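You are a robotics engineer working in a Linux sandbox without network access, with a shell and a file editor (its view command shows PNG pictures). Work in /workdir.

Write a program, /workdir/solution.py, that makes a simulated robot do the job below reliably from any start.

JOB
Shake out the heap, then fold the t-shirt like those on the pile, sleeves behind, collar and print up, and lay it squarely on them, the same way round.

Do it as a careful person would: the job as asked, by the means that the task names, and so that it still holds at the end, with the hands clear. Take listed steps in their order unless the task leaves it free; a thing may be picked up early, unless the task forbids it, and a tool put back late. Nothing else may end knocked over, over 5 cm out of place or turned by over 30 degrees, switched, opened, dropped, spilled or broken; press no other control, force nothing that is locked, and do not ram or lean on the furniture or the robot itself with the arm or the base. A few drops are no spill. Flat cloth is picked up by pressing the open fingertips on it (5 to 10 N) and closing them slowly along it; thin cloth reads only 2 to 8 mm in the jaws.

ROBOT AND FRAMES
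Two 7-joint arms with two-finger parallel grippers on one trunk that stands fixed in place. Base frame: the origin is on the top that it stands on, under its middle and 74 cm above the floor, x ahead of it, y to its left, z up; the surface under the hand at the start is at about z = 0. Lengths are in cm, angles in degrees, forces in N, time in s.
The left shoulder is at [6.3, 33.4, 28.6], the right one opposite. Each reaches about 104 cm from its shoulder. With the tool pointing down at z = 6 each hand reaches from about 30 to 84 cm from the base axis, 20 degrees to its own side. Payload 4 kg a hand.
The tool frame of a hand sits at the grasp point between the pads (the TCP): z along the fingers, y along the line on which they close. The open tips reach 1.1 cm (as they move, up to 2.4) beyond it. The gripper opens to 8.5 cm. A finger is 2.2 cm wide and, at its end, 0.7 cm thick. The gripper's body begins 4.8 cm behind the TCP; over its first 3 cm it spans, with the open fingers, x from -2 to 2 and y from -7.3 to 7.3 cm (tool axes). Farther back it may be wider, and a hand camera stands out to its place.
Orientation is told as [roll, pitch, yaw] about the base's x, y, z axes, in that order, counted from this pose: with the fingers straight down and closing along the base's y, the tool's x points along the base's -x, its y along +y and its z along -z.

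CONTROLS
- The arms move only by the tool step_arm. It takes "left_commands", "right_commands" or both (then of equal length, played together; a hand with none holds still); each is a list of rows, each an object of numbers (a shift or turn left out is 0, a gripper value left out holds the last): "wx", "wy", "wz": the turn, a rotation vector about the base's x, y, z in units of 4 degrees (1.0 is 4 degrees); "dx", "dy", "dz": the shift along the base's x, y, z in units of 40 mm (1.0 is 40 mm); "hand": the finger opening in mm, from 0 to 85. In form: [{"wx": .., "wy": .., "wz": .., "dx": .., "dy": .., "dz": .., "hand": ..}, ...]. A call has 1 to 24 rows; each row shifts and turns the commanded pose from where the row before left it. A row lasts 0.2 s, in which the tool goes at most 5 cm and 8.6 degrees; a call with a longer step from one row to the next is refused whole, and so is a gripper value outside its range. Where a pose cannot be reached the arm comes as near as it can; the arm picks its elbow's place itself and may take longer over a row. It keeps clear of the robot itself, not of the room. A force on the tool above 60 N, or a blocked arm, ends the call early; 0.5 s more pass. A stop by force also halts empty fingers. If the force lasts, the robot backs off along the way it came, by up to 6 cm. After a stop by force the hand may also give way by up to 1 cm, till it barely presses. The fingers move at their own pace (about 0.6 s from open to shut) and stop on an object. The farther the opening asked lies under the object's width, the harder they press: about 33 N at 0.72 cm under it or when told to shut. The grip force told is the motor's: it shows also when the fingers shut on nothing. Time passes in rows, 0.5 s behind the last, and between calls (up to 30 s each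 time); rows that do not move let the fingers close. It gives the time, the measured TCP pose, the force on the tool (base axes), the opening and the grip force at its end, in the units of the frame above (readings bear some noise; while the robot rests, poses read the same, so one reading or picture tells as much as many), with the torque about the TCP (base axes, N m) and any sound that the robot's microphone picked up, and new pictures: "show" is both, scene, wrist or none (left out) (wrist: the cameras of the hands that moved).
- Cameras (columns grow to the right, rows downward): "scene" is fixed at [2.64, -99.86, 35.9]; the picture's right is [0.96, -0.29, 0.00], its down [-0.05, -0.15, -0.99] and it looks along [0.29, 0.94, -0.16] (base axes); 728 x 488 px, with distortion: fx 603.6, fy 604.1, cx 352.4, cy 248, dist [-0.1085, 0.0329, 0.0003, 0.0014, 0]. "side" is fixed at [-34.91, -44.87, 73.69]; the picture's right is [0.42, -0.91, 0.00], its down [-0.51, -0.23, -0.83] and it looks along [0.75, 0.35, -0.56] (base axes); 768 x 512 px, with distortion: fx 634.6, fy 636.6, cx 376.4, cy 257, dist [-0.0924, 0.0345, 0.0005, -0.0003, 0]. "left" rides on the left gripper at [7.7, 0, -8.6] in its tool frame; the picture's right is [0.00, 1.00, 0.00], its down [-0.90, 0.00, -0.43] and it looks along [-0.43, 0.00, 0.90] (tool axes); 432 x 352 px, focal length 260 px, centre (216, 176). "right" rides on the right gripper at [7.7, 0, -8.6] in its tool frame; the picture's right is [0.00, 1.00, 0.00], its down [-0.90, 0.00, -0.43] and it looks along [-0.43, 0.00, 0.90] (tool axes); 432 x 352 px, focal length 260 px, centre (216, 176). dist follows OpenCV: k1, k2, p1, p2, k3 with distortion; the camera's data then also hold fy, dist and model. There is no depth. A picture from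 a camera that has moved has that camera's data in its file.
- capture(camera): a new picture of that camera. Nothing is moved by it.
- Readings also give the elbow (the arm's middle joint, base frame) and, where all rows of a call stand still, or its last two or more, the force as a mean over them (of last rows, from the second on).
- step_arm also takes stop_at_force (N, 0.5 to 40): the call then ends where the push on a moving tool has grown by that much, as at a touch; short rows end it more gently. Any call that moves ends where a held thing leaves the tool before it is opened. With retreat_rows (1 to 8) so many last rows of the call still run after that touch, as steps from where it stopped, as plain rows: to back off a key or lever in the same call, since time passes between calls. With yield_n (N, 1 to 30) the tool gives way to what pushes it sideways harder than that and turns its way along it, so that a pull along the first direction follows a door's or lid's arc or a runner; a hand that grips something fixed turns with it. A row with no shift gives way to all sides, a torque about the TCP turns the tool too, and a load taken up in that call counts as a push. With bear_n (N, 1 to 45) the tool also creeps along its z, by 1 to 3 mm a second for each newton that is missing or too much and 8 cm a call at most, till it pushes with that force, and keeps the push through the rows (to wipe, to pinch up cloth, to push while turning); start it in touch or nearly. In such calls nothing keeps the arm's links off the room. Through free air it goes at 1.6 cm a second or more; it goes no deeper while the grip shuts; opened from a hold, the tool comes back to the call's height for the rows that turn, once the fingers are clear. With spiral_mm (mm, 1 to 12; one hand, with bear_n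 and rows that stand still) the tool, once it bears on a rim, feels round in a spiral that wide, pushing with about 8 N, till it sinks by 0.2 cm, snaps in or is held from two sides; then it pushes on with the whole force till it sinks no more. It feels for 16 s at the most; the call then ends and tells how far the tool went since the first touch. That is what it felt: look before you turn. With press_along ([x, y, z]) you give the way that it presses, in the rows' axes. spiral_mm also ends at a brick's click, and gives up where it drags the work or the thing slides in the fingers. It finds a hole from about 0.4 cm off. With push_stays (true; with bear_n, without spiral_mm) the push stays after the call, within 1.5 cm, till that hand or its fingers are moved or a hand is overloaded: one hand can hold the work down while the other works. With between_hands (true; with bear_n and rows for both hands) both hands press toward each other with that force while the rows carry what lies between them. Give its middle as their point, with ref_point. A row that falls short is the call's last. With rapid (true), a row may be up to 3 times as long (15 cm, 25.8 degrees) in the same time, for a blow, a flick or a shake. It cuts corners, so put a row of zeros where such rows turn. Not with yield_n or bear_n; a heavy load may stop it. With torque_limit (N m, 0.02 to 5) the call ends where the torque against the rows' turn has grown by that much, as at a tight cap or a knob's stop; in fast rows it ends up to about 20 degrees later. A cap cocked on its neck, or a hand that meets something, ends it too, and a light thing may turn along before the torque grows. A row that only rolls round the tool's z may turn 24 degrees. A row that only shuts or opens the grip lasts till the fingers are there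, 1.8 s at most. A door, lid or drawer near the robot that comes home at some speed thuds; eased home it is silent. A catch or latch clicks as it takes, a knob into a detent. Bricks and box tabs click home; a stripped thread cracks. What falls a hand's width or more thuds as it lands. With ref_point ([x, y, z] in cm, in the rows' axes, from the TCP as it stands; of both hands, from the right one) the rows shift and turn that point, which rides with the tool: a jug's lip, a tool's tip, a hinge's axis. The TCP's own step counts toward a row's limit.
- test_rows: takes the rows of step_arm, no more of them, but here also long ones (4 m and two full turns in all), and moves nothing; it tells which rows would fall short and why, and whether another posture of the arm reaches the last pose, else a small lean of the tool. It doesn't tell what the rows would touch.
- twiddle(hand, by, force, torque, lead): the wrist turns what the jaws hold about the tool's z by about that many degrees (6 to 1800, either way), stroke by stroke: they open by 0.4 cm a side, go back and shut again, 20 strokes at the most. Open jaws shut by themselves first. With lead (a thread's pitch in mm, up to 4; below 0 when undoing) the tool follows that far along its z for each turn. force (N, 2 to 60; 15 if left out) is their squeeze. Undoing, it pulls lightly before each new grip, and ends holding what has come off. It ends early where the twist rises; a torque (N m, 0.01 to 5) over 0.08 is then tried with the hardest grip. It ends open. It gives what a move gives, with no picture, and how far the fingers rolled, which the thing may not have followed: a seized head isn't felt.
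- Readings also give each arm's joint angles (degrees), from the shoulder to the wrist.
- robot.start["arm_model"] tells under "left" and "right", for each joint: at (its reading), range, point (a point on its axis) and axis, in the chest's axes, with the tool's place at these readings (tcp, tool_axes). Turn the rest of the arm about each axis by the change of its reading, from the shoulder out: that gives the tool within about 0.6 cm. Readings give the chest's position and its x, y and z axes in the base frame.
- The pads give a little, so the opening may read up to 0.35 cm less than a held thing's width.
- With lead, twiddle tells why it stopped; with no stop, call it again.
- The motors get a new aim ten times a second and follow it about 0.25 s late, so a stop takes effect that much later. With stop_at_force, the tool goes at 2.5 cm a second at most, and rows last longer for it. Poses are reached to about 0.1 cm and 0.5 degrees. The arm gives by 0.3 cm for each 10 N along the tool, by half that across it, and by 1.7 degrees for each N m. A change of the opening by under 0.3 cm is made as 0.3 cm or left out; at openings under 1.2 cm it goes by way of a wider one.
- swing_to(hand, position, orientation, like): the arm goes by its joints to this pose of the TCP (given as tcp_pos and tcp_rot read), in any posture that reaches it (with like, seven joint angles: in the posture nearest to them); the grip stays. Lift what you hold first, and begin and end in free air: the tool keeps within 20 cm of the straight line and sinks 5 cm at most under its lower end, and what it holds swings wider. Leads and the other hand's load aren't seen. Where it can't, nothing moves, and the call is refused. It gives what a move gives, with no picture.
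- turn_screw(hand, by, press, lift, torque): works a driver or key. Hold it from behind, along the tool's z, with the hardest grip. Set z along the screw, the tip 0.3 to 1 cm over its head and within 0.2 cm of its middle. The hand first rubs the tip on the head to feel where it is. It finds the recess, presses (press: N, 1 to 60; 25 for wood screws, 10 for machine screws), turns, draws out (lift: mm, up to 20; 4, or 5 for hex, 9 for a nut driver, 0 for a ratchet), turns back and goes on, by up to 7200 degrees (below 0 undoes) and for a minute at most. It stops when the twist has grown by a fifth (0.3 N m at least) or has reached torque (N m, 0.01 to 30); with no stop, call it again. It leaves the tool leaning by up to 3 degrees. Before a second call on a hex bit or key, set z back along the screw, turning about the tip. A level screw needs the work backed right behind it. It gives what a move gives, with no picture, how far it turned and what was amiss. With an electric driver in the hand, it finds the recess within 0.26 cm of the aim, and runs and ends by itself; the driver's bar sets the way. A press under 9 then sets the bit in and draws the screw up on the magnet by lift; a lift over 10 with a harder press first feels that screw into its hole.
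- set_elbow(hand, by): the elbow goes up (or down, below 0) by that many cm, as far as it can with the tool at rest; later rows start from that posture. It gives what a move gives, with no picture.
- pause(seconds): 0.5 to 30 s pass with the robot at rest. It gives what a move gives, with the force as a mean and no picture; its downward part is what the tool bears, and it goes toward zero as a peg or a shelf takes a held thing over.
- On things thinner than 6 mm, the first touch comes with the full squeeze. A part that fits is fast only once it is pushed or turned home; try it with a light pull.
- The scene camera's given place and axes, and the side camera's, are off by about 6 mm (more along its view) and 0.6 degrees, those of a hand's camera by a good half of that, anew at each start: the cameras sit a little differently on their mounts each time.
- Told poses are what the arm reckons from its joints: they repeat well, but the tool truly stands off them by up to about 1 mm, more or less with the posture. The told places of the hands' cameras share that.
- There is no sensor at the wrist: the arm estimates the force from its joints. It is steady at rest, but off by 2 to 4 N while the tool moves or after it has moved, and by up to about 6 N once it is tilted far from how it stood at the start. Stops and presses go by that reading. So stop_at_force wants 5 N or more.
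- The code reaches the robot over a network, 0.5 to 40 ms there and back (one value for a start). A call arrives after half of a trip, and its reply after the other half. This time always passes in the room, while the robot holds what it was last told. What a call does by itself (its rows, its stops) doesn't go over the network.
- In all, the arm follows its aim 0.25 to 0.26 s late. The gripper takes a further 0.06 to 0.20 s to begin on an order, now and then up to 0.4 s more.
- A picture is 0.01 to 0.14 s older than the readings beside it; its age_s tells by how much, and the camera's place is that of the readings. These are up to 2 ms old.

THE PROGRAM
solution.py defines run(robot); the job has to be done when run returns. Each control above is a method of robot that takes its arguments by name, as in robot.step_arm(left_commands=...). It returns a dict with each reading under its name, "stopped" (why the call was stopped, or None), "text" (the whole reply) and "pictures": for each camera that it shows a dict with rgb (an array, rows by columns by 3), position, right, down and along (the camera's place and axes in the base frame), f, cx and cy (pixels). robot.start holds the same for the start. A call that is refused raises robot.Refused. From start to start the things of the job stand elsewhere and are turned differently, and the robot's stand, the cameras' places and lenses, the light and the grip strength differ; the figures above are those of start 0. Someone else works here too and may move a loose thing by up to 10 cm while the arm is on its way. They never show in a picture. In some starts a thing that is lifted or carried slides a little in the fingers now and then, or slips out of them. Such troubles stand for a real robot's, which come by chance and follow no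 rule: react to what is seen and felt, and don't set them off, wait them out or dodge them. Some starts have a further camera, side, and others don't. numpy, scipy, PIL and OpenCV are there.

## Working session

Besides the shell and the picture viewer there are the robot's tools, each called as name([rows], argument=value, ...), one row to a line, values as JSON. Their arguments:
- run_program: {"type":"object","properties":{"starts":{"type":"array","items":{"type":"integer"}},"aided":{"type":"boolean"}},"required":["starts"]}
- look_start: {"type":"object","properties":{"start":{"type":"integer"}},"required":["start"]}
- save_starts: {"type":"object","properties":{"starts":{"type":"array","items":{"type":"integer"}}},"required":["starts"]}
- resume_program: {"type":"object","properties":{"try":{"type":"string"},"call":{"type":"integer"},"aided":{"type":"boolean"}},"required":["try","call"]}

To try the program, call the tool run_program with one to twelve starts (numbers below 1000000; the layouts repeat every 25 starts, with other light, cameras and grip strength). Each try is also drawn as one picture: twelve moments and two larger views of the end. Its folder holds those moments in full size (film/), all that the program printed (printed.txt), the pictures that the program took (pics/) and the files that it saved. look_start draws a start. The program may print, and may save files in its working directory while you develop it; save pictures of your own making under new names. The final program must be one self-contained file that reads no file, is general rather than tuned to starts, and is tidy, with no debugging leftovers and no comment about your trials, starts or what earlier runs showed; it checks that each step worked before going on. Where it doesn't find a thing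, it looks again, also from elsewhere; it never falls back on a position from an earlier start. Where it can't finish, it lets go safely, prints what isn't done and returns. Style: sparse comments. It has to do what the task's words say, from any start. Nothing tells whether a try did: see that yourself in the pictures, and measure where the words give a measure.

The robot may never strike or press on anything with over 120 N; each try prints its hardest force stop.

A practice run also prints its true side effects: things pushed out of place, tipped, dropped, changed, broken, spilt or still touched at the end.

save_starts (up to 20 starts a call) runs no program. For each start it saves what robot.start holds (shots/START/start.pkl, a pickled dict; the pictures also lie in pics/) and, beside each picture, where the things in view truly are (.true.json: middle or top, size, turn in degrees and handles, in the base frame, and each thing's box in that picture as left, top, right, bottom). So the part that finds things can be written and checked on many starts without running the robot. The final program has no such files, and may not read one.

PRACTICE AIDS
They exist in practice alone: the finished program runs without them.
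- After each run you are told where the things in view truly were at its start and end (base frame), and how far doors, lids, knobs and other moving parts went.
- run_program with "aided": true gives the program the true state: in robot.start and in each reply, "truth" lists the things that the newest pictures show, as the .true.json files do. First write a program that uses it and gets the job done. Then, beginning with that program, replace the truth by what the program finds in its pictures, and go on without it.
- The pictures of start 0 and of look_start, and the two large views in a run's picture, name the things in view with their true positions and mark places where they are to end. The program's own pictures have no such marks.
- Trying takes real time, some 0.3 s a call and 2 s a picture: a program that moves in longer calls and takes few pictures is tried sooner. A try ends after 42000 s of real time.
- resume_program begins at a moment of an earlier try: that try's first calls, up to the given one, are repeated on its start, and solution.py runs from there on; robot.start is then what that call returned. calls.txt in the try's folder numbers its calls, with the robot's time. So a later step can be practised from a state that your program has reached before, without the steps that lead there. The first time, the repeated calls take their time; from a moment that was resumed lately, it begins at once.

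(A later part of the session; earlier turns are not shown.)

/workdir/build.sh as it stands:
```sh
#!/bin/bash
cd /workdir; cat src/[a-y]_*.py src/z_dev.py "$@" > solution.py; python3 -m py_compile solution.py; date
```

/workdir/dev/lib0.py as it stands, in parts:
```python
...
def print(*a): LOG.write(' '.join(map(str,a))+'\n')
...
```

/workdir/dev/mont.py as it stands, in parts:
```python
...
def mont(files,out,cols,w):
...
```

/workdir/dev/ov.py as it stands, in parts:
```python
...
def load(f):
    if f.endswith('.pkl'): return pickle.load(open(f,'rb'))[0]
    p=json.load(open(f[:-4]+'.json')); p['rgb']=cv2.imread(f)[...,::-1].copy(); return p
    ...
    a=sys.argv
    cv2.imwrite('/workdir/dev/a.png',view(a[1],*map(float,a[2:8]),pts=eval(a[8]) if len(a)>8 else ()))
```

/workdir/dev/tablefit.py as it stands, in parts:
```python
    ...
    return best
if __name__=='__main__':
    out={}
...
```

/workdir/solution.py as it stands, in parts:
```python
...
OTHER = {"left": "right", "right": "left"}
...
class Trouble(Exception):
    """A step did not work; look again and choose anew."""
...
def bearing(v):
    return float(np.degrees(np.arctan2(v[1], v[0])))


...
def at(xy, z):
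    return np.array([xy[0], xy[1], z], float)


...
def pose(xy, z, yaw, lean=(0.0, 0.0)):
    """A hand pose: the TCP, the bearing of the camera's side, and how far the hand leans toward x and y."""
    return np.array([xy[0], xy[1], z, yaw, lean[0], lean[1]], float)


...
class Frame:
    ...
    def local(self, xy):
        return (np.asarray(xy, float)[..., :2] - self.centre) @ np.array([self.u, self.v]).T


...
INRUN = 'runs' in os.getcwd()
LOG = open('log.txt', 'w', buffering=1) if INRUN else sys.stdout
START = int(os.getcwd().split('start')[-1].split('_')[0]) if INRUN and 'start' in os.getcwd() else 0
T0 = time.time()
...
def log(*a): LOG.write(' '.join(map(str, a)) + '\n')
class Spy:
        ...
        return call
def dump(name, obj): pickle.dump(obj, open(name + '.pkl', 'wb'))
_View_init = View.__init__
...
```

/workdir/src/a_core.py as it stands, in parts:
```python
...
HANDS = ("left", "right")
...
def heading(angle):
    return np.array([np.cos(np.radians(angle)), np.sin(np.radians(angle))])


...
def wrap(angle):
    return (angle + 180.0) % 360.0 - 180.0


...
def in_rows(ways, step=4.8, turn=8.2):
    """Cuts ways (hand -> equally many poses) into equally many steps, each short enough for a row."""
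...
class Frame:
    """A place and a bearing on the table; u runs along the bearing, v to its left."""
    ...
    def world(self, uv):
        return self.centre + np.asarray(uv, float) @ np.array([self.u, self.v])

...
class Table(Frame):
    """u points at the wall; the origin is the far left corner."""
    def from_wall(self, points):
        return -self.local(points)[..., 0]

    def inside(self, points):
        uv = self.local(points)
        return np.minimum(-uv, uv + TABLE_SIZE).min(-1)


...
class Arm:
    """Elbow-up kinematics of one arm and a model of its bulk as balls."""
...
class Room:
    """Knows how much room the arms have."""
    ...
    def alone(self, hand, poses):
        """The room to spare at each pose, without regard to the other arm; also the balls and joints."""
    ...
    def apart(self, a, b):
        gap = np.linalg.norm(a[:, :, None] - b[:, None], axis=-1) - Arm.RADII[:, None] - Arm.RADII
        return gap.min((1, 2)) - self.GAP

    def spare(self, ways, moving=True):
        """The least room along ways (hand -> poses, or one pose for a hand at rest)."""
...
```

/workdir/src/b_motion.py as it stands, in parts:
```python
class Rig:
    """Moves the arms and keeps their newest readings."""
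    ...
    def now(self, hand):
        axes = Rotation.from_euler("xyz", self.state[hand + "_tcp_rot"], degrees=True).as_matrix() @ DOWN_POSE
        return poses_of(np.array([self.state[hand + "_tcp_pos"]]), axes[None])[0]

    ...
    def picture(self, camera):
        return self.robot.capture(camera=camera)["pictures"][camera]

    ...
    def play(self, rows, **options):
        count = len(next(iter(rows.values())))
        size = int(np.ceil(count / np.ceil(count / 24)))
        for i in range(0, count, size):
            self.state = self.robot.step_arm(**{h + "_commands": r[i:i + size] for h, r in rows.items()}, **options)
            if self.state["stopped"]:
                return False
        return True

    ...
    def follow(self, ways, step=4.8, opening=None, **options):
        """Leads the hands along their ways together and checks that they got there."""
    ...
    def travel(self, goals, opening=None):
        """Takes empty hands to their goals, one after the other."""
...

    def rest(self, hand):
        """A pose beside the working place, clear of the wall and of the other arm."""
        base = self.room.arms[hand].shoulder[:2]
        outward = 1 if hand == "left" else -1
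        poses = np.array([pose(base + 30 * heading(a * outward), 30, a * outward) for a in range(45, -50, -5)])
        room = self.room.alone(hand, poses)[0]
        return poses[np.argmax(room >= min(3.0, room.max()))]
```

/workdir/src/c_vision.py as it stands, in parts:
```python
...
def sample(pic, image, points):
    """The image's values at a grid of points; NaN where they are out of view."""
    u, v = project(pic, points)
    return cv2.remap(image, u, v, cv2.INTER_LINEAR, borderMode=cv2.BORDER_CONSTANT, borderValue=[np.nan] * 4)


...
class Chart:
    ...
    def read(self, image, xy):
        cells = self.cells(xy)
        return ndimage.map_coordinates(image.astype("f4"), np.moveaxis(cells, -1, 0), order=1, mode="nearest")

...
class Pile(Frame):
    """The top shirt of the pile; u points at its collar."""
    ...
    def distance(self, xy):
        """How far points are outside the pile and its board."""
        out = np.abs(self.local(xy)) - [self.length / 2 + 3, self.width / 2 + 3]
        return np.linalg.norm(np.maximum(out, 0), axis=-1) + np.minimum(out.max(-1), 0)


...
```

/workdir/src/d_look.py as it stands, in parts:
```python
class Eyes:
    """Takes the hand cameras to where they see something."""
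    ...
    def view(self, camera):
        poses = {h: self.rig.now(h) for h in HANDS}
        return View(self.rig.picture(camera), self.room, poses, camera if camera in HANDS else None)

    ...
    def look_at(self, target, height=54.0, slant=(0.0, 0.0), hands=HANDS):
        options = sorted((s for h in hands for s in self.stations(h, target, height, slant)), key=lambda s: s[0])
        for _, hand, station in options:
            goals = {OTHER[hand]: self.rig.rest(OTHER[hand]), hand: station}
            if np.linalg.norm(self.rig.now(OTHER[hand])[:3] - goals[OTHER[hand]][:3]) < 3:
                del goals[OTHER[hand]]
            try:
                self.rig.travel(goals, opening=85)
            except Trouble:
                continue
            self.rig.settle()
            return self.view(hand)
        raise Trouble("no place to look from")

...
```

```bash
cd /workdir && cat > src/e_plan.py <<'EOF'


# ---------------------------------------------------------------- planning

def track(frame, closing, *points):
    """Poses from points (u, v, z, lean toward the closing bearing) of a frame; closing counts from its u."""
    points = np.array([np.r_[p, 0][:4] for p in points], float)
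    angle = frame.angle + closing
    return np.c_[frame.world(points[:, :2]), points[:, 2], np.full(len(points), angle + 90),
                 points[:, 3:] * heading(angle)]


class Planner:
    """Chooses the hands for one or two tracks, and how they turn and lean along them."""

    LEANS = np.array(list(itertools.product((-30, -15, 0, 15, 30), (-15, 0, 15))), float)

    def __init__(self, room):
        self.room = room

    @staticmethod
    def shortage(room):
        return np.maximum(2.5 - room, 0) ** 2 + 60 * np.maximum(-room, 0) + 30 * (room < 0)

    def leaned(self, hand, poses, turn, pinched):
        """Each pose with each lean: poses, costs, balls. Both fingertips must be level where they pinch."""
        poses = np.repeat(poses[..., None, :], len(self.LEANS), -2)
        poses[..., 3] += turn
        side = np.moveaxis(heading(poses[..., 3]), 0, -1)
        poses[..., 4:] += self.LEANS[:, :1] * side + self.LEANS[:, 1:] * side[..., ::-1] * [-1, 1]
        room, balls, q = self.room.alone(hand, poses.reshape(-1, 6))
        cost = (self.shortage(room) + (q[:, 3] / 45) ** 2).reshape(poses.shape[:-1]) + (self.LEANS ** 2).sum(1) / 700
        if pinched:
            cost[..., 0, :] += 1e3 * (self.LEANS[:, 1] != 0) + (self.LEANS[:, 0] / 15) ** 2
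        return poses, cost, balls.reshape(*cost.shape, -1, 3)

    def rough(self, hand, tracks):
        """A quick cost for each of many tracks."""
        return np.min([self.leaned(hand, tracks, turn, False)[1].min(-1).sum(-1) for turn in (0, 180)], 0)

    def smoothest(self, cost):
        """The cheapest sequence of leans; cost has an axis for the steps and one for each hand."""
        change = ((self.LEANS[:, None] - self.LEANS) ** 2).sum(-1) / 300
        change = np.where(change > 1.6, 1e4, change)
        if cost.ndim == 3:
            change = (change[:, None, :, None] + change[None, :, None, :]).reshape(cost[0].size, -1)
        total, back = cost[0].ravel(), []
        for step in cost[1:]:
            sums = total[:, None] + change
            back.append(sums.argmin(0))
            total = sums.min(0) + step.ravel()
        path = [total.argmin()]
        for earlier in back[::-1]:
            path.append(earlier[path[-1]])
        return total.min(), np.unravel_index(path[::-1], cost.shape[1:])

    def plan(self, tracks, hands=None, turns=(0, 20, -20), held=None):
        """Gives the cost and the ways (hand -> poses), which are None if there is no room.

        With held (hand -> pose) the tracks go on from a grip that is already closed.
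        """
        best = (np.inf, None)
        for order in [hands] if hands else itertools.permutations(HANDS, len(tracks)):
            choices = []
            for hand, way in zip(order, tracks):
                angles = [wrap(held[hand][3] - way[0, 3])] if held else [t + flip for t in turns for flip in (0, 180)]
                options = [self.leaned(hand, way, a, not held) for a in angles]
                extra = [0 if held else (wrap(2 * a) / 30) ** 2 for a in angles]
                options = [(p, c + e, b) for (p, c, b), e in zip(options, extra)]
                choices.append(sorted(options, key=lambda o: o[1].min(1).sum())[:3])
            for choice in itertools.product(*choices):
                if sum(c.min(1).sum() for _, c, _ in choice) >= min(best[0], 400):
                    continue
                cost = choice[0][1]
                if len(choice) == 2:
                    a, b = choice[0][2], choice[1][2]
                    gaps = np.array([self.room.apart(p[:, None], q[None]) for p, q in zip(a, b)])
                    cost = cost[:, :, None] + choice[1][1][:, None] + self.shortage(gaps)
                total, picks = self.smoothest(cost)
                ways = {h: o[0][np.arange(len(i)), i] for h, o, i in zip(order, choice, picks)}
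                if total < best[0] and self.room.spare(in_rows(ways)) > -0.7:
                    best = (total, ways)
        return best
EOF
python3 - <<'EOF'
s=open('/workdir/src/a_core.py').read()
s=s.replace('''        gap = np.linalg.norm(a[:, :, None] - b[:, None], axis=-1) - Arm.RADII[:, None] - Arm.RADII
        return gap.min((1, 2)) - self.GAP''','''        squares = (a * a).sum(-1)[..., None] + (b * b).sum(-1)[..., None, :] - 2 * a @ np.swapaxes(b, -1, -2)
        return (np.sqrt(np.abs(squares)) - Arm.RADII[:, None] - Arm.RADII).min((-1, -2)) - self.GAP''')
open('/workdir/src/a_core.py','w').write(s)
EOF
cat > dev/load.py <<'EOF'
import pickle,time,sys,json,glob,os
for f in sorted(glob.glob('/workdir/src/[a-y]_*.py')): exec(compile(open(f).read(),f,'exec'))
sys.path.insert(0,'/workdir/dev');from mont import mont
np.set_printoptions(precision=1, suppress=True, linewidth=200)
TB=pickle.load(open('/workdir/dev/tables.pkl','rb'))
def layout(i):
    s=pickle.load(open(f'/workdir/shots/{i}/start.pkl','rb'));T=Table(*TB[i]);room=Room(s,T)
    pile=Pile((-22,-14),-45,21,17.6,4.);heap=None
    f=f'/workdir/runs/010_start{i}/layout.pkl'
    if os.path.exists(f): pile=Pile(*pickle.load(open(f,'rb'))[2])
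    for f in glob.glob(f'/workdir/shots/{i}/pics/*.true.json'):
        for t in json.load(open(f))['things']:
            if 'folded' in t['name'] and t['centre'][2]>3: pile=Pile(t['centre'],t['yaw']+90,21,17.6,4.)
            if 'own_corners' in t: heap=t
    room.pile=pile
    return s,room,heap
EOF
cat > dev/t.py <<'EOF'
exec(open('dev/load.py').read())
OUT=np.array([[-20.5,16],[7,16],[7,20],[17,24],[20.5,6]]);OUT=np.vstack([OUT,OUT[::-1]*[1,-1]])
OUTD=np.vstack([np.linspace(a,b,6) for a,b in zip(OUT,np.roll(OUT,1,0))])
def stages(f):
    S={}
    S['hem']=[track(f,180,(-19,s*14,2.7),(-8,s*14,20),(8,s*14,44,25),(-5,s*14,22,25),(-19,s*14,3,25)) for s in (1,-1)]
    S['cuff']=[track(f,0,(-14,s*20.5,34),(0,s*20.5,18),(12,s*20.5,3)) for s in (1,-1)]
    for s in (1,-1):
        S['side%d'%s]=[track(f,-90*s,(-18,s*15,2.7),(-18,s*9,8),(-18,s*3.5,4,20)),track(f,-90*s,(13,s*21.5,2.7),(13,s*9,14),(13,-s*3,4,20))]
    S['half']=[track(f,0,(-19,s*5.5,2.7),(-2,s*5.5,18),(15,s*5.5,5,20)) for s in (1,-1)]
    return S
def search(room):
    pl=Planner(room);F=[]
    for x,y,a in itertools.product(range(22,52,3),range(-15,16,3),range(0,360,15)):
        f=Frame((x,y),a);p=f.world(OUTD)
        if room.table.inside(p).min()>2 and room.pile.distance(p).min()>2 and min(np.linalg.norm(p-b,axis=1).min() for b in ((0,0),(6,33),(6,-33)))>8: F.append(f)
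    F=[F[i] for i in np.random.default_rng(0).permutation(len(F))[:300]]
    S=[stages(f) for f in F];tot=0
    for k in S[0]:
        c={(h,i):pl.rough(h,np.array([s[k][i][[0,-1]] for s in S])) for h in HANDS for i in (0,1)}
        a,b=c['left',0]+c['right',1],c['left',1]+c['right',0]
        tot=tot+np.minimum(a,b)
    out=[]
    for fam in (1,-1):
        idx=[i for i in np.argsort(tot) if F[i].u[0]*fam>0.1][:6]
        R=[]
        for i in idx:
            c=[pl.plan(t,turns=(0,))[0] for t in S[i].values()];R.append((sum(min(x,999) for x in c),i,c))
        if R: r=min(R);out.append(f'{F[r[1]].centre} {F[r[1]].angle:.0f} {np.round(r[2])}')
    return len(F),out
for i in map(int,sys.argv[1:]):
    s,room,heap=layout(i);t=time.time();print(i,round(room.table.angle),round(room.table.from_wall(np.zeros(2))),room.pile.centre,*search(room),round(time.time()-t),flush=True)
EOF
python3 dev/t.py 0 1 2 4 7 10 & python3 dev/t.py 13 15 16 17 3 8; wait
```

```text
13 45 55 [ 37. -39.] 127 ['[31.  3.] 75 [ 5.  4. inf  5. inf]', '[31. -3.] 195 [10.  2.  3.  3. inf]'] 3
0 0 75 [ 15.7 -56.9] 300 ['[40.  6.] 285 [ 8.  0.  4.  2. 17.]', '[37. -3.] 150 [ 8.  1.  1.  1. inf]'] 5
15 45 49 [ 38.8 -49.6] 188 ['[31. -6.] 60 [ 7.  1. 10. 14. 87.]', '[ 34. -12.] 195 [13.  3.  5.  4. inf]'] 4
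1 44 50 [ 28.1 -40.4] 46 ['[28.  0.] 285 [inf 11. 10. inf inf]', '[31. -3.] 165 [14. 14. 13. 12. inf]'] 2
16 44 55 [ 38.3 -40.2] 161 ['[37. -3.] 15 [inf  1.  8.  4. inf]', '[31. -6.] 195 [10.  3.  3.  3. inf]'] 3
2 -45 49 [-23.7 -11.9] 300 ['[34.  6.] 300 [ 6.  1. 12.  5. inf]', '[34. 12.] 120 [ 7.  0.  8.  2. 15.]'] 4
17 44 51 [ 42.3 -55.2] 300 ['[34. -6.] 60 [ 6.  1.  5. 12. inf]', '[ 34. -12.] 255 [ 7.  2.  4.  9. inf]'] 5
4 45 54 [ 39.  -41.7] 226 ['[34. -3.] 285 [  7.   6.   3.  76. 163.]', '[34. -6.] 195 [10.  2.  2.  2. inf]'] 4
7 45 54 [ 36.2 -40.8] 199 ['[34. -3.] 285 [  7.   6.   3.  75. 163.]', '[34. -6.] 180 [ 9.  4.  8.  3. inf]'] 3
3 -46 55 [-22.2 -16.2] 300 ['[40.  6.] 285 [ 8.  0.  4.  2. 22.]', '[34.  6.] 165 [ 9.  2.  2.  2. inf]'] 4
10 45 50 [ 26.5 -41.4] 66 ['[40. -6.] 60 [ 4.  2.  2.  8. inf]', '[31. -3.] 150 [10.  9.  1.  3. inf]'] 2
8 -45 54 [-22.3 -17.1] 300 ['[40.  6.] 300 [ 4.  0.  3.  2. inf]', '[37. 15.] 120 [ 5.  0.  3.  3. 16.]'] 4
```

```bash
cd /workdir && sed -i 's/s\*5.5/s*7.5/g; s/\[:300\]/[:600]/; s/>0.1\]\[:6\]/>0.1][:20]/' dev/t.py && (python3 dev/t.py 0 1 2 4 7 10 & python3 dev/t.py 13 15 16 17 3 8; wait)
```

```text
13 45 55 [ 37. -39.] 127 ['[28.  0.] 285 [10.  3.  4. inf 21.]', '[37.  0.] 150 [ 9. 14.  1.  8. 21.]'] 6
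0 0 75 [ 15.7 -56.9] 600 ['[43. -6.] 345 [ 9.  0.  2.  1. 11.]', '[ 37. -12.] 240 [4. 0. 2. 2. 7.]'] 11
15 45 49 [ 38.8 -49.6] 188 ['[ 37. -12.] 30 [13.  0.  5.  5. 13.]', '[ 34. -12.] 195 [13.  3.  5.  4. inf]'] 6
1 44 50 [ 28.1 -40.4] 46 ['[31.  3.] 60 [22.  6. inf  9. inf]', '[31. -3.] 165 [14. 14. 13. 12. inf]'] 4
16 44 55 [ 38.3 -40.2] 161 ['[37.  3.] 45 [22.  1. 10.  2. 20.]', '[37.  0.] 150 [ 9. 13.  1.  7. 21.]'] 5
2 -45 49 [-23.7 -11.9] 380 ['[37. 12.] 315 [ 6.  0.  7.  2. 13.]', '[34. 15.] 120 [ 6.  0.  6.  3. 16.]'] 7
17 44 51 [ 42.3 -55.2] 463 ['[ 37. -12.] 45 [ 6.  0.  2.  7. 13.]', '[ 34. -12.] 240 [ 6.  0.  2.  8. 15.]'] 9
4 45 54 [ 39.  -41.7] 226 ['[40.  0.] 45 [ 8.  0.  2.  2. 20.]', '[34. -6.] 195 [10.  2.  2.  2. inf]'] 6
7 45 54 [ 36.2 -40.8] 199 ['[37.  0.] 45 [18.  0. 11.  2. 17.]', '[37.  0.] 150 [ 9. 15.  1. 10. 22.]'] 7
3 -46 55 [-22.2 -16.2] 530 ['[40.  6.] 300 [ 4.  0.  3.  2. 14.]', '[40.  9.] 150 [11.  0.  2.  4. 14.]'] 10
10 45 50 [ 26.5 -41.4] 66 ['[37. -3.] 60 [ 4.  4.  8.  7. 62.]', '[37. -6.] 150 [14. 16.  2. 14. 24.]'] 6
8 -45 54 [-22.3 -17.1] 600 ['[40. 12.] 315 [ 5.  0. 13.  2. 13.]', '[37. 12.] 120 [6. 0. 2. 2. 7.]'] 12
```

```bash
cd /workdir && python3 - <<'EOF'
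s=open('src/e_plan.py').read()
s=s.replace("(-30, -15, 0, 15, 30), (-15, 0, 15))","(-30, -15, 0, 15, 30), (-34, -17, 0, 17, 34))").replace("change > 1.6","change > 1.8")
open('src/e_plan.py','w').write(s)
s=open('src/b_motion.py').read()
i=s.index("    def rest(self, hand):")
s=s[:i]+'''    def rest(self, hand, avoid=None):
        """A pose beside the working place, clear of the wall and of the other arm's way."""
        base = self.room.arms[hand].shoulder[:2]
        bearings = np.arange(45, -100, -7) * (1 if hand == "left" else -1)
        poses = np.array([pose(base + 27 * heading(a), z, a) for a in bearings for z in (30, 38)])
        room, balls, _ = self.room.alone(hand, poses)
        if avoid is not None:
            room = np.minimum(room, self.room.apart(balls[:, None], self.room.alone(OTHER[hand], avoid)[1]).min(1) - 1)
        return poses[np.argmax(room >= min(2.0, room.max()))]

    def bring(self, ways, opening):
        """Takes the hands to the beginnings of their ways; a hand that has none goes aside."""
        goals = {h: np.atleast_2d(w)[0] for h, w in ways.items()}
        for hand in set(HANDS) - set(ways):
            goals[hand] = self.rest(hand, np.atleast_2d(ways[OTHER[hand]]))
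        self.travel({h: g for h, g in goals.items() if h in ways or np.linalg.norm(self.now(h)[:3] - g[:3]) > 2}, opening)
'''
open('src/b_motion.py','w').write(s)
s=open('src/d_look.py').read()
i=s.index("            goals = {OTHER[hand]: self.rig.rest");j=s.index("            except Trouble:")
s=s[:i]+"            try:\n                self.rig.bring({hand: station}, 85)\n"+s[j:]
open('src/d_look.py','w').write(s)
EOF
cat > src/f_hands.py <<'EOF'


# ---------------------------------------------------------------- handling cloth

PINCH_Z = 2.7


def lifted(poses, by):
    return np.asarray(poses) + [0, 0, by, 0, 0, 0]


class Hands:
    def __init__(self, rig):
        self.rig, self.planner = rig, Planner(rig.room)

    def plan(self, tracks, **options):
        ways = self.planner.plan(tracks, **options)[1]
        if ways is None:
            raise Trouble("no room for the arms")
        return ways

    def approach(self, ways, opening=35):
        dense = in_rows(ways)
        self.rig.bring({h: np.vstack([lifted(w[0], 11), w]) for h, w in dense.items()}, opening)

    def pinch(self, ways, force=7):
        self.rig.follow({h: w[0] for h, w in ways.items()}, step=4)
        self.rig.play({h: [{}, {}, {"hand": 0}] for h in ways}, bear_n=force, press_along=[0, 0, -1])
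        self.check(ways)

    def check(self, hands):
        for hand in hands:
            if self.rig.width(hand) < 0.06:
                raise Trouble(f"the {hand} hand holds nothing")

    def carry(self, ways, part=slice(1, None), step=4.8):
        self.rig.follow({h: w[part] for h, w in ways.items()}, step)
        self.check(ways)

    def release(self, hands, opening=30, away=(0.0, 0.0)):
        self.rig.play({h: [{"hand": opening}] for h in hands})
        self.rig.follow({h: [lifted(self.rig.now(h), z) + np.r_[away, 0, 0, 0, 0] for z in (3, 10)] for h in hands})


def held_line(*stations):
    """Two tracks from stations (middle, bearing that the cloth faces, width, height) of a line between the hands."""
    return [np.array([pose(middle + side * width / 2 * heading(angle + 90), z, angle + 90)
                      for middle, angle, width, z in stations]) for side in (1, -1)]


def arc(frame, closing, start, end, rise, low=PINCH_Z, lean=0.0):
    """A track that turns a point of the cloth over, from start to end (u, v)."""
    start, end = np.array(start, float), np.array(end, float)
    turn = np.radians([0, 30, 60, 90, 120, 150, 180])
    share = (1 - np.cos(turn)) / 2
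    return track(frame, closing, *[(*(start + s * (end - start)), PINCH_Z + rise * np.sin(t) + s * (low - PINCH_Z), lean * s)
                                   for s, t in zip(share, turn)])
EOF
cat > dev/x_common.py <<'EOF'
class X:
    def __init__(s,robot,pile=False):
        s.robot=robot=Spy(robot)
        import pickle
        s.table=Table(*pickle.load(open('/workdir/dev/tables.pkl','rb'))[START%25])
        st=pickle.load(open(f'/workdir/shots/{START%25}/start.pkl','rb'))
        s.room=Room(st,s.table);s.rig=Rig(robot,s.room);s.eyes=Eyes(s.rig);s.hands=Hands(s.rig)
        f=f'/workdir/runs/010_start{START%25}/layout.pkl'
        s.room.pile=Pile(*pickle.load(open(f,'rb'))[2]) if os.path.exists(f) else None
    def look(s,tag,c,h=56):
        v=s.eyes.look_at(at(c,0),h);t=s.robot.truth
        log('LOOK',tag,v.id,t.get('own_corners'),t.get('neck'),t.get('lies_open'),t.get('top_z'))
        dump('look_'+tag,(v.id,t,c));return v
    @property
    def corners(s): return np.array(s.robot.truth['own_corners'])[:,:2]
    @property
    def neck(s): return np.array(s.robot.truth['neck'])[:2]
    def shake(s,hands,d,n=2):
        r=[dict(dx=d[0]/4*k,dy=d[1]/4*k,dz=d[2]/4*k) for k in (1,0,-1,0)]*n
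        s.rig.play({h:r for h in hands},rapid=True)
EOF
cat > dev/e6.py <<'EOF'
def run(robot):
    x=X(robot);H=x.hands;rig=x.rig;V=(START//25)%12
    F=Frame((39,0),180)
    try:
        c=x.corners;top=np.array(x.robot.truth['centre'][:2])
        if V>=8:
            f=Frame(top,bearing(c[2]-c[3]));to=np.array([42,0.]);z=(30,30,12,9)[V-8];ze=(6,9,6,6)[V-8]
            t=np.array([pose(top,6,f.angle+90*(V%2)),pose(top,z,f.angle+90*(V%2)),pose(to,z,f.angle-30+90*(V%2)),pose(to,ze,f.angle-30+90*(V%2))])
            w=H.plan([t]);H.approach(w,70);rig.follow({h:a[0] for h,a in w.items()});rig.play({h:[{'hand':0,'dz':.001}]*5 for h in w});H.carry(w,step=3.5);H.release(w,70)
            x.look('0',to);c=x.corners
        P,Q=sorted(c[2:],key=lambda p:F.local(p)[1],reverse=True)
        m=(P+Q)/2;a=bearing(P-Q)-90;d=np.linalg.norm(P-Q);b=a+wrap(F.angle-a)
        hang=F.world((-19,0))
        t=held_line((m,a,d,PINCH_Z),(m,a,d+4,14),((m+hang)/2,(a+b)/2,34,28),(hang,b,41,36),(F.world((-4,0)),b,41,20),(F.world((13,0)),b,41,3.5))
        w=H.plan(t);H.approach(w);H.pinch(w);H.carry(w,slice(1,4));H.carry(w,slice(4,None));H.release(w)
        x.look('1',F.centre);c=x.corners
        P,Q=sorted(c[:2],key=lambda p:F.local(p)[1],reverse=True)
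        m=(P+Q)/2;a=bearing(P-Q)-90;d=np.linalg.norm(P-Q);b=a+wrap(F.angle-a);log('hem',d)
        if V%2: P,Q=P-F.u*1.2,Q-F.u*1.2;m=(P+Q)/2
        zt,ut=((42,18),(42,10),(42,18),(42,18))[V%4];W=28.5
        t=held_line((m,a,d,PINCH_Z),(m+F.u*8,b,W,16),(F.world((ut-10,0)),b,W,32),(F.world((ut,0)),b,W,zt),(F.world((ut-16,0)),b,W,28 if ut>12 else 22),(F.world((-21,0)),b,W,3))
        w=H.plan(t);H.approach(w);H.pinch(w);H.carry(w,slice(1,4))
        if V%4==2: x.shake(w,(0,0,-9))
        if V%4==3: x.shake(w,(9,0,0))
        x.eyes.view('scene')
        H.carry(w,slice(4,None));H.release(w)
        x.look('2',F.centre);c=x.corners
        hem=c[:2].mean(0);a=bearing(x.neck-hem);S=Frame(hem+heading(a)*18.7,a);l=S.local(c);log('local',l,S.local(x.neck))
        wd=(9,8.5)[V//4%2]
        for s in (1,-1):
            h=l[:2][np.argmax(l[:2,1]*s)]+[0.5,s*0.5];k=l[2:][np.argmax(l[2:,1]*s)]+[-2,0]
            t=[arc(S,-90*s,p,(p[0],2*wd*s-p[1]),0.8*(abs(p[1])-wd),3.3,(0,20)[V%2]) for p in (h,k)]
            w=H.plan(t);H.approach(w);H.pinch(w);H.carry(w,step=3);H.release(w)
            x.look('3' if s>0 else '4',F.centre)
        t=[arc(S,0,(-18.7,s*7.2),(17,s*7.2),14,4,20) for s in (1,-1)]
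        w=H.plan(t);H.approach(w);H.pinch(w);H.carry(w,step=3.5);H.release(w)
        x.look('5',F.centre)
        pl=x.room.pile;g=S.world((0.5,0));a=S.angle+90;b=a+wrap(pl.angle+180-S.angle)
        t=np.array([pose(g,3.5,a),pose(S.world((6,0)),14,a),pose(S.world((14,0)),32,a),pose((38,-35),33,(a+b)/2),pose(pl.world((14,0)),30,b),pose(pl.world((2,0)),18,b),pose(pl.world((-10,0)),8,b)])
        w=H.plan([t],turns=(0,));H.approach(w,50);H.pinch(w);H.carry(w,slice(1,5));x.eyes.view('scene');H.carry(w,slice(5,None),3);H.release(w)
        x.look('6',pl.centre,45)
    except Trouble as e:
        log('TROUBLE',e,traceback.format_exc()[-400:]);rig.play({h:[{'hand':60}] for h in HANDS})
EOF
cat > dev/fake.py <<'EOF'
# dry run without the simulator: python3 dev/fake.py START
import sys,pickle,json,glob,numpy as np
N=int(sys.argv[1]);src=open('/workdir/solution.py').read().replace("if INRUN and 'start' in os.getcwd() else 0",f"if 0 else {N}").replace("def dump(name, obj): pickle","def dump(name, obj): return\ndef dump2(name, obj): pickle")
exec(compile(src,'solution.py','exec'))
class Fake:
    class Refused(Exception): pass
    def __init__(s):
        s.start=pickle.load(open(f'/workdir/shots/{N%25}/start.pkl','rb'));s.s=dict(s.start);s.s['stopped']=None;s.n=0
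        s.start['truth']=[t for f in glob.glob(f'/workdir/shots/{N%25}/pics/*.true.json') for t in json.load(open(f))['things']]
    def step_arm(s,**kw):
        for h in HANDS:
            for r in kw.get(h+'_commands',[]):
                d=np.array([r.get(k,0) for k in('dx','dy','dz')])*4;w=np.array([r.get(k,0) for k in('wx','wy','wz')])*4
                assert kw.get('rapid') or (np.linalg.norm(d)<=5 and np.linalg.norm(w)<=8.6),(d,w)
                s.s[h+'_tcp_pos']=list(s.s[h+'_tcp_pos']+d);s.s[h+'_tcp_rot']=list((Rotation.from_rotvec(w,degrees=True)*Rotation.from_euler('xyz',s.s[h+'_tcp_rot'],degrees=True)).as_euler('xyz',degrees=True))
                if 'hand' in r: s.s[h+'_width']=max(r['hand']/10,.3)
        return dict(s.s)
    def pause(s,**k): return dict(s.s)
    set_elbow=pause
    def capture(s,camera):
        r={'pictures':s.start['pictures']}
        if camera in HANDS: r['truth']=[dict(own_corners=[[58,14,0],[58,-14,0],[25,22,0],[25,-22,0]],neck=[20,0,0],centre=[39,0,0])]
        return r
run(Fake())
EOF
./build.sh dev/x_common.py dev/e6.py && for n in 100 125 200; do python3 dev/fake.py $n | grep -v "^#" | cut -c1-150; done
```

```text
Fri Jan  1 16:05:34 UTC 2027
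LOOK 1 0 [[58, 14, 0], [58, -14, 0], [25, 22, 0], [25, -22, 0]] [20, 0, 0] None None
hem 28.0
LOOK 2 2 [[58, 14, 0], [58, -14, 0], [25, 22, 0], [25, -22, 0]] [20, 0, 0] None None
local [[-18.7 -14. ]
 [-18.7  14. ]
 [ 14.3 -22. ]
 [ 14.3  22. ]] [19.3  0. ]
LOOK 3 3 [[58, 14, 0], [58, -14, 0], [25, 22, 0], [25, -22, 0]] [20, 0, 0] None None
LOOK 4 4 [[58, 14, 0], [58, -14, 0], [25, 22, 0], [25, -22, 0]] [20, 0, 0] None None
LOOK 5 5 [[58, 14, 0], [58, -14, 0], [25, 22, 0], [25, -22, 0]] [20, 0, 0] None None
LOOK 6 7 [[58, 14, 0], [58, -14, 0], [25, 22, 0], [25, -22, 0]] [20, 0, 0] None None
LOOK 1 0 [[58, 14, 0], [58, -14, 0], [25, 22, 0], [25, -22, 0]] [20, 0, 0] None None
hem 28.0
LOOK 2 2 [[58, 14, 0], [58, -14, 0], [25, 22, 0], [25, -22, 0]] [20, 0, 0] None None
local [[-18.7 -14. ]
 [-18.7  14. ]
 [ 14.3 -22. ]
 [ 14.3  22. ]] [19.3  0. ]
LOOK 3 3 [[58, 14, 0], [58, -14, 0], [25, 22, 0], [25, -22, 0]] [20, 0, 0] None None
LOOK 4 4 [[58, 14, 0], [58, -14, 0], [25, 22, 0], [25, -22, 0]] [20, 0, 0] None None
LOOK 5 5 [[58, 14, 0], [58, -14, 0], [25, 22, 0], [25, -22, 0]] [20, 0, 0] None None
LOOK 6 7 [[58, 14, 0], [58, -14, 0], [25, 22, 0], [25, -22, 0]] [20, 0, 0] None None
LOOK 0 0 [[58, 14, 0], [58, -14, 0], [25, 22, 0], [25, -22, 0]] [20, 0, 0] None None
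LOOK 1 1 [[58, 14, 0], [58, -14, 0], [25, 22, 0], [25, -22, 0]] [20, 0, 0] None None
hem 28.0
LOOK 2 3 [[58, 14, 0], [58, -14, 0], [25, 22, 0], [25, -22, 0]] [20, 0, 0] None None
local [[-18.7 -14. ]
 [-18.7  14. ]
 [ 14.3 -22. ]
 [ 14.3  22. ]] [19.3  0. ]
LOOK 3 4 [[58, 14, 0], [58, -14, 0], [25, 22, 0], [25, -22, 0]] [20, 0, 0] None None
LOOK 4 5 [[58, 14, 0], [58, -14, 0], [25, 22, 0], [25, -22, 0]] [20, 0, 0] None None
LOOK 5 6 [[58, 14, 0], [58, -14, 0], [25, 22, 0], [25, -22, 0]] [20, 0, 0] None None
LOOK 6 8 [[58, 14, 0], [58, -14, 0], [25, 22, 0], [25, -22, 0]] [20, 0, 0] None None
```

run_program(starts=[300,325,350,375,400,425,450,475,500,525,550,575], aided=true)

```text
start 300: the program ran to its end; ended at 29 s after 9 calls; force stops 0; side effects: none; picture: runs/011_start300/film.png
truly, at the start (base frame, cm): rumpled teal t-shirt middle [24.1, -11.3, 3.2], its own corners (two of the hem, then the upper outer ends) [[16.2, -11.8, 0.1], [23.4, -10.9, 0.1], [29.1, -21.1, 0.1], [18.5, -3.6, 0.1]], the middle of its top edge [32.5, -13.5, 0.5], 21% lying open
truly, at the end (base frame, cm): rumpled teal t-shirt middle [35.2, 1.7, 0.7], its own corners (two of the hem, then the upper outer ends) [[53.1, 17.1, 0.4], [51.8, -11.7, 0.2], [29.6, -21.3, 0.9], [28.5, 21.3, 2.4]], the middle of its top edge [38.0, 1.1, 0.6], 66% lying open; folded teal t-shirt middle [15.7, -56.9, 3.6], turned -79.0 degrees; folded teal t-shirt middle [15.7, -56.0, 1.5], turned -82.0 degrees; shirt board middle [15.4, -56.6, 0.3], turned -80.0 degrees

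start 325: the program ran to its end; ended at 46 s after 21 calls; force stops 0; side effects: sun tee is still touched; picture: runs/011_start325/film.png
truly, at the start (base frame, cm): rumpled teal t-shirt middle [24.1, -11.3, 3.2], its own corners (two of the hem, then the upper outer ends) [[16.2, -11.8, 0.1], [23.4, -10.9, 0.1], [29.1, -21.1, 0.1], [18.5, -3.6, 0.1]], the middle of its top edge [32.5, -13.5, 0.5], 21% lying open; folded teal t-shirt middle [15.7, -56.9, 3.6], turned -79.0 degrees; folded teal t-shirt middle [15.7, -56.0, 1.5], turned -82.0 degrees; shirt board middle [15.4, -56.6, 0.3], turned -80.0 degrees
truly, at the end (base frame, cm): rumpled teal t-shirt middle [34.6, 0.8, 0.7], its own corners (two of the hem, then the upper outer ends) [[50.8, 17.0, 0.3], [50.1, -12.0, 0.2], [27.8, -22.6, 0.9], [27.8, 20.8, 0.8]], the middle of its top edge [37.9, -0.1, 0.6], 62% lying open

start 350: the program ran to its end; ended at 66 s after 32 calls; force stops 0; side effects: none; picture: runs/011_start350/film.png
truly, at the start (base frame, cm): rumpled teal t-shirt middle [24.1, -11.3, 3.2], its own corners (two of the hem, then the upper outer ends) [[16.2, -11.8, 0.1], [23.4, -10.9, 0.1], [29.1, -21.1, 0.1], [18.5, -3.6, 0.1]], the middle of its top edge [32.5, -13.5, 0.5], 21% lying open; folded teal t-shirt middle [15.7, -56.9, 3.6], turned -79.0 degrees
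truly, at the end (base frame, cm): rumpled teal t-shirt middle [38.0, -0.6, 0.5], its own corners (two of the hem, then the upper outer ends) [[60.2, 14.7, 1.2], [60.4, -14.6, 0.9], [29.3, -17.8, 0.8], [29.2, 21.0, 1.1]], the middle of its top edge [20.4, -0.7, 0.2], 91% lying open

start 375: the program ran to its end; ended at 42 s after 20 calls; force stops 0; side effects: sun tee is still touched; picture: runs/011_start375/film.png
truly, at the start (base frame, cm): rumpled teal t-shirt middle [24.1, -11.3, 3.2], its own corners (two of the hem, then the upper outer ends) [[16.2, -11.8, 0.1], [23.4, -10.9, 0.1], [29.1, -21.1, 0.1], [18.5, -3.6, 0.1]], the middle of its top edge [32.5, -13.5, 0.5], 21% lying open; folded teal t-shirt middle [15.7, -56.9, 3.6], turned -79.0 degrees; folded teal t-shirt middle [15.7, -56.0, 1.5], turned -82.0 degrees; shirt board middle [15.4, -56.6, 0.3], turned -80.0 degrees
truly, at the end (base frame, cm): rumpled teal t-shirt middle [34.2, 0.8, 0.7], its own corners (two of the hem, then the upper outer ends) [[51.5, 17.4, 0.2], [49.3, -13.5, 0.2], [25.9, -21.5, 1.4], [26.2, 20.3, 1.3]], the middle of its top edge [37.2, 0.0, 0.6], 63% lying open

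start 400: the program ran to its end; ended at 61 s after 31 calls; force stops 0; side effects: none; picture: runs/011_start400/film.png
truly, at the start (base frame, cm): rumpled teal t-shirt middle [24.1, -11.3, 3.2], its own corners (two of the hem, then the upper outer ends) [[16.2, -11.8, 0.1], [23.4, -10.9, 0.1], [29.1, -21.1, 0.1], [18.5, -3.6, 0.1]], the middle of its top edge [32.5, -13.5, 0.5], 21% lying open; folded teal t-shirt middle [15.7, -56.9, 3.6], turned -79.0 degrees
truly, at the end (base frame, cm): rumpled teal t-shirt middle [38.8, -1.7, 0.6], its own corners (two of the hem, then the upper outer ends) [[60.7, 14.4, 0.9], [60.7, -14.8, 0.6], [30.7, -17.6, 0.8], [28.6, 18.4, 0.9]], the middle of its top edge [21.6, -2.3, 1.0], 89% lying open

start 425: the program ran to its end; ended at 42 s after 20 calls; force stops 0; side effects: sun tee is still touched; picture: runs/011_start425/film.png
truly, at the start (base frame, cm): rumpled teal t-shirt middle [24.1, -11.3, 3.2], its own corners (two of the hem, then the upper outer ends) [[16.2, -11.8, 0.1], [23.4, -10.9, 0.1], [29.1, -21.1, 0.1], [18.5, -3.6, 0.1]], the middle of its top edge [32.5, -13.5, 0.5], 21% lying open; folded teal t-shirt middle [15.7, -56.9, 3.6], turned -79.0 degrees; folded teal t-shirt middle [15.7, -56.0, 1.5], turned -82.0 degrees
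truly, at the end (base frame, cm): rumpled teal t-shirt middle [34.3, 1.0, 0.7], its own corners (two of the hem, then the upper outer ends) [[49.9, 17.5, 0.2], [49.8, -12.2, 0.2], [26.6, -22.0, 0.9], [26.4, 20.6, 1.3]], the middle of its top edge [37.5, 0.1, 0.6], 62% lying open

start 450: the program ran to its end; ended at 110 s after 50 calls; force stops 0; side effects: sun tee is still touched; picture: runs/011_start450/film.png
truly, at the start (base frame, cm): rumpled teal t-shirt middle [24.1, -11.3, 3.2], its own corners (two of the hem, then the upper outer ends) [[16.2, -11.8, 0.1], [23.4, -10.9, 0.1], [29.1, -21.1, 0.1], [18.5, -3.6, 0.1]], the middle of its top edge [32.5, -13.5, 0.5], 21% lying open; folded teal t-shirt middle [15.8, -56.9, 3.6], turned -79.0 degrees; folded teal t-shirt middle [15.7, -56.0, 1.5], turned -82.0 degrees; shirt board middle [15.4, -56.6, 0.3], turned -80.0 degrees
truly, at the end (base frame, cm): rumpled teal t-shirt middle [39.2, 1.4, 0.7], its own corners (two of the hem, then the upper outer ends) [[61.7, 11.7, 1.1], [59.8, -2.7, 1.4], [31.1, 1.5, 2.4], [29.7, 16.1, 0.3]], the middle of its top edge [20.4, -1.5, 0.2], 64% lying open; ink tank tray middle [34.6, 9.8, -25.3], turned -90.0 degrees; yellow ink tank middle [23.5, -0.2, -21.2], turned -90.0 degrees; pink heart panel middle [30.8, 17.3, -38.9], turned -90.0 degrees; green leaf panel middle [24.0, 17.3, -38.9], turned -90.0 degrees; grooved corner post middle [25.6, 7.3, -38.9], turned -90.0 degrees

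start 475: the program ran to its end; ended at 47 s after 20 calls; force stops 0; side effects: sun tee is still touched; picture: runs/011_start475/film.png
truly, at the start (base frame, cm): rumpled teal t-shirt middle [24.1, -11.3, 3.2], its own corners (two of the hem, then the upper outer ends) [[16.2, -11.8, 0.1], [23.4, -10.9, 0.1], [29.1, -21.1, 0.1], [18.5, -3.6, 0.1]], the middle of its top edge [32.5, -13.5, 0.5], 21% lying open; folded teal t-shirt middle [15.8, -56.9, 3.6], turned -79.0 degrees; folded teal t-shirt middle [15.7, -56.0, 1.5], turned -82.0 degrees
truly, at the end (base frame, cm): rumpled teal t-shirt middle [34.0, 3.5, 0.7], its own corners (two of the hem, then the upper outer ends) [[50.7, 18.2, 0.3], [47.3, -13.6, 0.2], [24.4, -18.5, 1.2], [29.5, 22.3, 1.9]], the middle of its top edge [37.2, 2.4, 0.6], 62% lying open; ink tank tray middle [34.6, 9.8, -25.3], turned -90.0 degrees

start 500: the program ran to its end; ended at 129 s after 59 calls; force stops 0; side effects: none; picture: runs/011_start500/film.png
truly, at the start (base frame, cm): rumpled teal t-shirt middle [24.1, -11.3, 3.2], its own corners (two of the hem, then the upper outer ends) [[16.2, -11.8, 0.1], [23.4, -10.9, 0.1], [29.1, -21.1, 0.1], [18.5, -3.6, 0.1]], the middle of its top edge [32.5, -13.5, 0.5], 21% lying open; folded teal t-shirt middle [15.7, -56.9, 3.6], turned -79.0 degrees; folded teal t-shirt middle [15.7, -56.0, 1.5], turned -82.0 degrees; shirt board middle [15.4, -56.6, 0.3], turned -80.0 degrees
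truly, at the end (base frame, cm): rumpled teal t-shirt middle [50.3, 6.2, 1.4], its own corners (two of the hem, then the upper outer ends) [[60.6, 14.8, 1.0], [63.7, -8.1, 0.8], [34.7, 13.7, 2.0], [63.4, 18.4, 0.1]], the middle of its top edge [46.2, 8.4, 3.1], 39% lying open; folded teal t-shirt middle [15.7, -56.9, 3.6], turned -79.0 degrees; folded teal t-shirt middle [15.7, -56.0, 1.5], turned -82.0 degrees; shirt board middle [15.4, -56.6, 0.3], turned -80.0 degrees

start 525: the program ran to its end; ended at 27 s after 14 calls; force stops 0; side effects: none; picture: runs/011_start525/film.png
truly, at the start (base frame, cm): rumpled teal t-shirt middle [24.1, -11.3, 3.2], its own corners (two of the hem, then the upper outer ends) [[16.2, -11.8, 0.1], [23.4, -10.9, 0.1], [29.1, -21.1, 0.1], [18.5, -3.6, 0.1]], the middle of its top edge [32.5, -13.5, 0.5], 21% lying open; folded teal t-shirt middle [15.8, -56.9, 3.6], turned -79.0 degrees; folded teal t-shirt middle [15.7, -56.0, 1.5], turned -82.0 degrees; shirt board middle [15.4, -56.6, 0.3], turned -80.0 degrees
truly, at the end (base frame, cm): rumpled teal t-shirt middle [41.2, 1.0, 3.6], its own corners (two of the hem, then the upper outer ends) [[34.4, 1.6, 2.3], [41.1, 1.5, 3.3], [42.1, -4.1, 0.1], [32.7, 3.1, 0.1]], the middle of its top edge [50.3, -1.4, 0.7], 16% lying open; folded teal t-shirt middle [15.8, -56.9, 3.6], turned -79.0 degrees; folded teal t-shirt middle [15.7, -56.0, 1.5], turned -82.0 degrees; shirt board middle [15.4, -56.6, 0.3], turned -80.0 degrees

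start 550: the program ran to its end; ended at 93 s after 44 calls; force stops 0; side effects: none; picture: runs/011_start550/film.png
truly, at the start (base frame, cm): rumpled teal t-shirt middle [24.1, -11.3, 3.2], its own corners (two of the hem, then the upper outer ends) [[16.2, -11.8, 0.1], [23.4, -10.9, 0.1], [29.1, -21.1, 0.1], [18.5, -3.6, 0.1]], the middle of its top edge [32.5, -13.5, 0.5], 21% lying open; folded teal t-shirt middle [15.7, -56.9, 3.6], turned -79.0 degrees; folded teal t-shirt middle [15.7, -56.0, 1.5], turned -82.0 degrees
truly, at the end (base frame, cm): rumpled teal t-shirt middle [40.2, -4.5, 0.5], its own corners (two of the hem, then the upper outer ends) [[59.8, 14.1, 0.8], [61.0, -14.5, 0.2], [32.6, -18.8, 0.6], [28.3, 16.1, 0.8]], the middle of its top edge [21.7, -7.7, 0.2], 92% lying open; folded teal t-shirt middle [15.7, -56.9, 3.6], turned -79.0 degrees; folded teal t-shirt middle [15.7, -56.0, 1.5], turned -82.0 degrees; shirt board middle [15.4, -56.6, 0.3], turned -80.0 degrees

start 575: the program ran to its end; ended at 71 s after 34 calls; force stops 0; side effects: sun tee is still touched; picture: runs/011_start575/film.png
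truly, at the start (base frame, cm): rumpled teal t-shirt middle [24.1, -11.3, 3.2], its own corners (two of the hem, then the upper outer ends) [[16.2, -11.8, 0.1], [23.4, -10.9, 0.1], [29.1, -21.1, 0.1], [18.5, -3.6, 0.1]], the middle of its top edge [32.5, -13.5, 0.5], 21% lying open
truly, at the end (base frame, cm): rumpled teal t-shirt middle [35.0, 4.3, 0.7], its own corners (two of the hem, then the upper outer ends) [[50.9, 19.1, 0.2], [50.5, -11.3, 0.2], [26.6, -19.2, 0.1], [28.4, 21.7, 1.7]], the middle of its top edge [37.1, 2.6, 0.6], 62% lying open
```

```bash
cd /workdir && cat > dev/sheet.py <<'EOF'
# sheet.py RUN tags(comma) [half-size cm] [px per cm] [cols] [starts]: top views at the looks
exec(open('/workdir/dev/load.py').read())
def getview(d,i):
    q,png,poses,own,tb=pickle.load(open(f'{d}/v{i:03d}.pkl','rb'));q['rgb']=cv2.imdecode(png,1);return q,poses,own,tb
def top(pic,c,r,s,z=0.4,ang=0):
    g=np.arange(r,-r,-1/s);P=Frame(c,ang).world(np.stack(np.meshgrid(g,g,indexing='ij'),-1))
    return np.nan_to_num(sample(pic,pic['rgb'].astype('f4'),np.dstack([P,np.full(P.shape[:2],z)])))[...,::-1].astype('u1').copy()
def dirs(run): return sorted(glob.glob(f'/workdir/runs/{int(run):03d}_start*'),key=lambda d:int(d.split('start')[-1]))
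if __name__=='__main__':
    a=sys.argv;r=float(a[3]) if len(a)>3 else 30;s=float(a[4]) if len(a)>4 else 4;ims=[]
    for d in dirs(a[1]):
        if len(a)>6 and d.split('start')[-1] not in a[6].split(','): continue
        for tag in a[2].split(','):
            f=f'{d}/look_{tag}.pkl'
            if not os.path.exists(f): continue
            i,t,c=pickle.load(open(f,'rb'));im=top(getview(d,i)[0],c,r,s)
            im=np.clip(im*(200/max(np.percentile(im,97),1)),0,255).astype('u1')
            for k,p in enumerate(t.get('own_corners',[])+[t.get('neck',[0,0,0])]): cv2.circle(im,(int((r-p[1]+c[1])*s),int((r-p[0]+c[0])*s)),2,[(0,0,255),(255,0,255),(0,255,255)][k//2],-1)
            cv2.putText(im,d.split('start')[-1]+':'+tag,(2,14),0,.5,(0,0,255),1);ims.append(im)
    mont(ims,'/workdir/dev/a.png',int(a[5]) if len(a)>5 else 6,ims[0].shape[1])
EOF
for d in runs/011_*; do echo "$(basename $d) $(grep -E '^#.*step_arm' $d/log.txt | tail -2 | head -1| sed -E 's/ q\[[^]]*\]//g' | cut -c1-200) $(grep -o 'TROUBLE.*' $d/log.txt | cut -c1-45)"; done; python3 dev/sheet.py 11 0,1,2,3,4,5,6 30 3.6 7
```

```text
011_start300 #8 [262s t=27.4] step_arm/10 _run_code>run>carry  l [29.3, 20.4, 6.8] F[0.8, -2.0, -1.0] w0.36/29.5 | r [30.5, -20.5, 8.0] F[-1.6, 0.4, 1.2] w0.36/29.8 TROUBLE the right hand fell short (w)
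011_start325 #20 [327s t=44.1] step_arm/3 _run_code>run>pinch  l [52.0, 16.5, 2.7] F[-0.8, -1.4, 7.2] w0.0/22.5 | r [52.6, -12.2, 2.6] F[0.0, -0.3, 7.0] w0.16/27.5 TROUBLE the left hand holds nothing aceback (
011_start350 #28 [426s t=62.2] step_arm/17 look_at>bring>travel  l [25.1, 52.2, 30.0] F[0.7, -0.5, 1.7] w8.52/0.0 TROUBLE no free way for the arms tion.py", li
011_start375 #19 [315s t=39.9] step_arm/3 _run_code>run>pinch  l [51.9, 16.7, 2.7] F[-0.6, 0.2, 6.9] w0.0/27.8 | r [52.4, -13.4, 2.6] F[-2.4, -0.9, 7.7] w0.0/28.1 TROUBLE the right hand holds nothing ceback (
011_start400 #27 [351s t=56.6] step_arm/17 look_at>bring>travel  l [25.1, 52.1, 30.2] F[1.2, -0.2, -2.0] w8.53/0.0 TROUBLE no free way for the arms tion.py", li
011_start425 #19 [309s t=39.5] step_arm/3 _run_code>run>pinch  l [52.0, 17.0, 2.6] F[0.0, 1.5, 7.4] w0.0/24.7 | r [52.1, -12.4, 2.7] F[-1.2, 0.2, 7.1] w0.16/30.6 TROUBLE the left hand holds nothing aceback (
011_start450 #49 [511s t=106.8] step_arm/3 _run_code>run>pinch  l [31.0, 18.3, 2.8] F[0.8, -1.8, 7.3] w0.48/34.3 | r [60.3, 15.9, 2.6] F[-2.7, -2.7, 6.5] w0.0/27.1 TROUBLE the right hand holds nothing ost rece
011_start475 #19 [337s t=44.4] step_arm/3 _run_code>run>pinch  l [53.1, 17.0, 2.6] F[-0.2, 0.2, 6.2] w0.05/38.6 | r [50.5, -13.2, 2.5] F[-0.8, -0.8, 7.4] w0.0/31.3 TROUBLE the right hand holds nothing ceback (
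011_start500 #55 [681s t=125.6] step_arm/12 look_at>bring>travel  r [25.0, -52.1, 30.0] F[-0.5, 0.8, 0.2] w8.51/0.2 TROUBLE no room for the arms Traceback (most 
011_start525 #11 [240s t=24.9] step_arm/5 look_at>bring>travel  l [36.6, -0.0, 39.0] F[0.9, -1.6, 0.1] w8.52/0.1 TROUBLE no room for the arms Traceback (most 
011_start550 #40 [579s t=88.9] step_arm/17 look_at>bring>travel  r [25.1, -52.1, 30.0] F[1.2, -0.2, 0.4] w8.52/0.1 TROUBLE no free way for the arms tion.py", li
011_start575 #33 [438s t=69.1] step_arm/3 _run_code>run>pinch  l [53.2, 19.0, 2.6] F[-1.1, -0.3, 6.4] w0.22/28.7 | r [53.6, -11.0, 2.6] F[-1.0, 0.0, 6.2] w0.0/23.6 TROUBLE the right hand holds nothing ceback (
```

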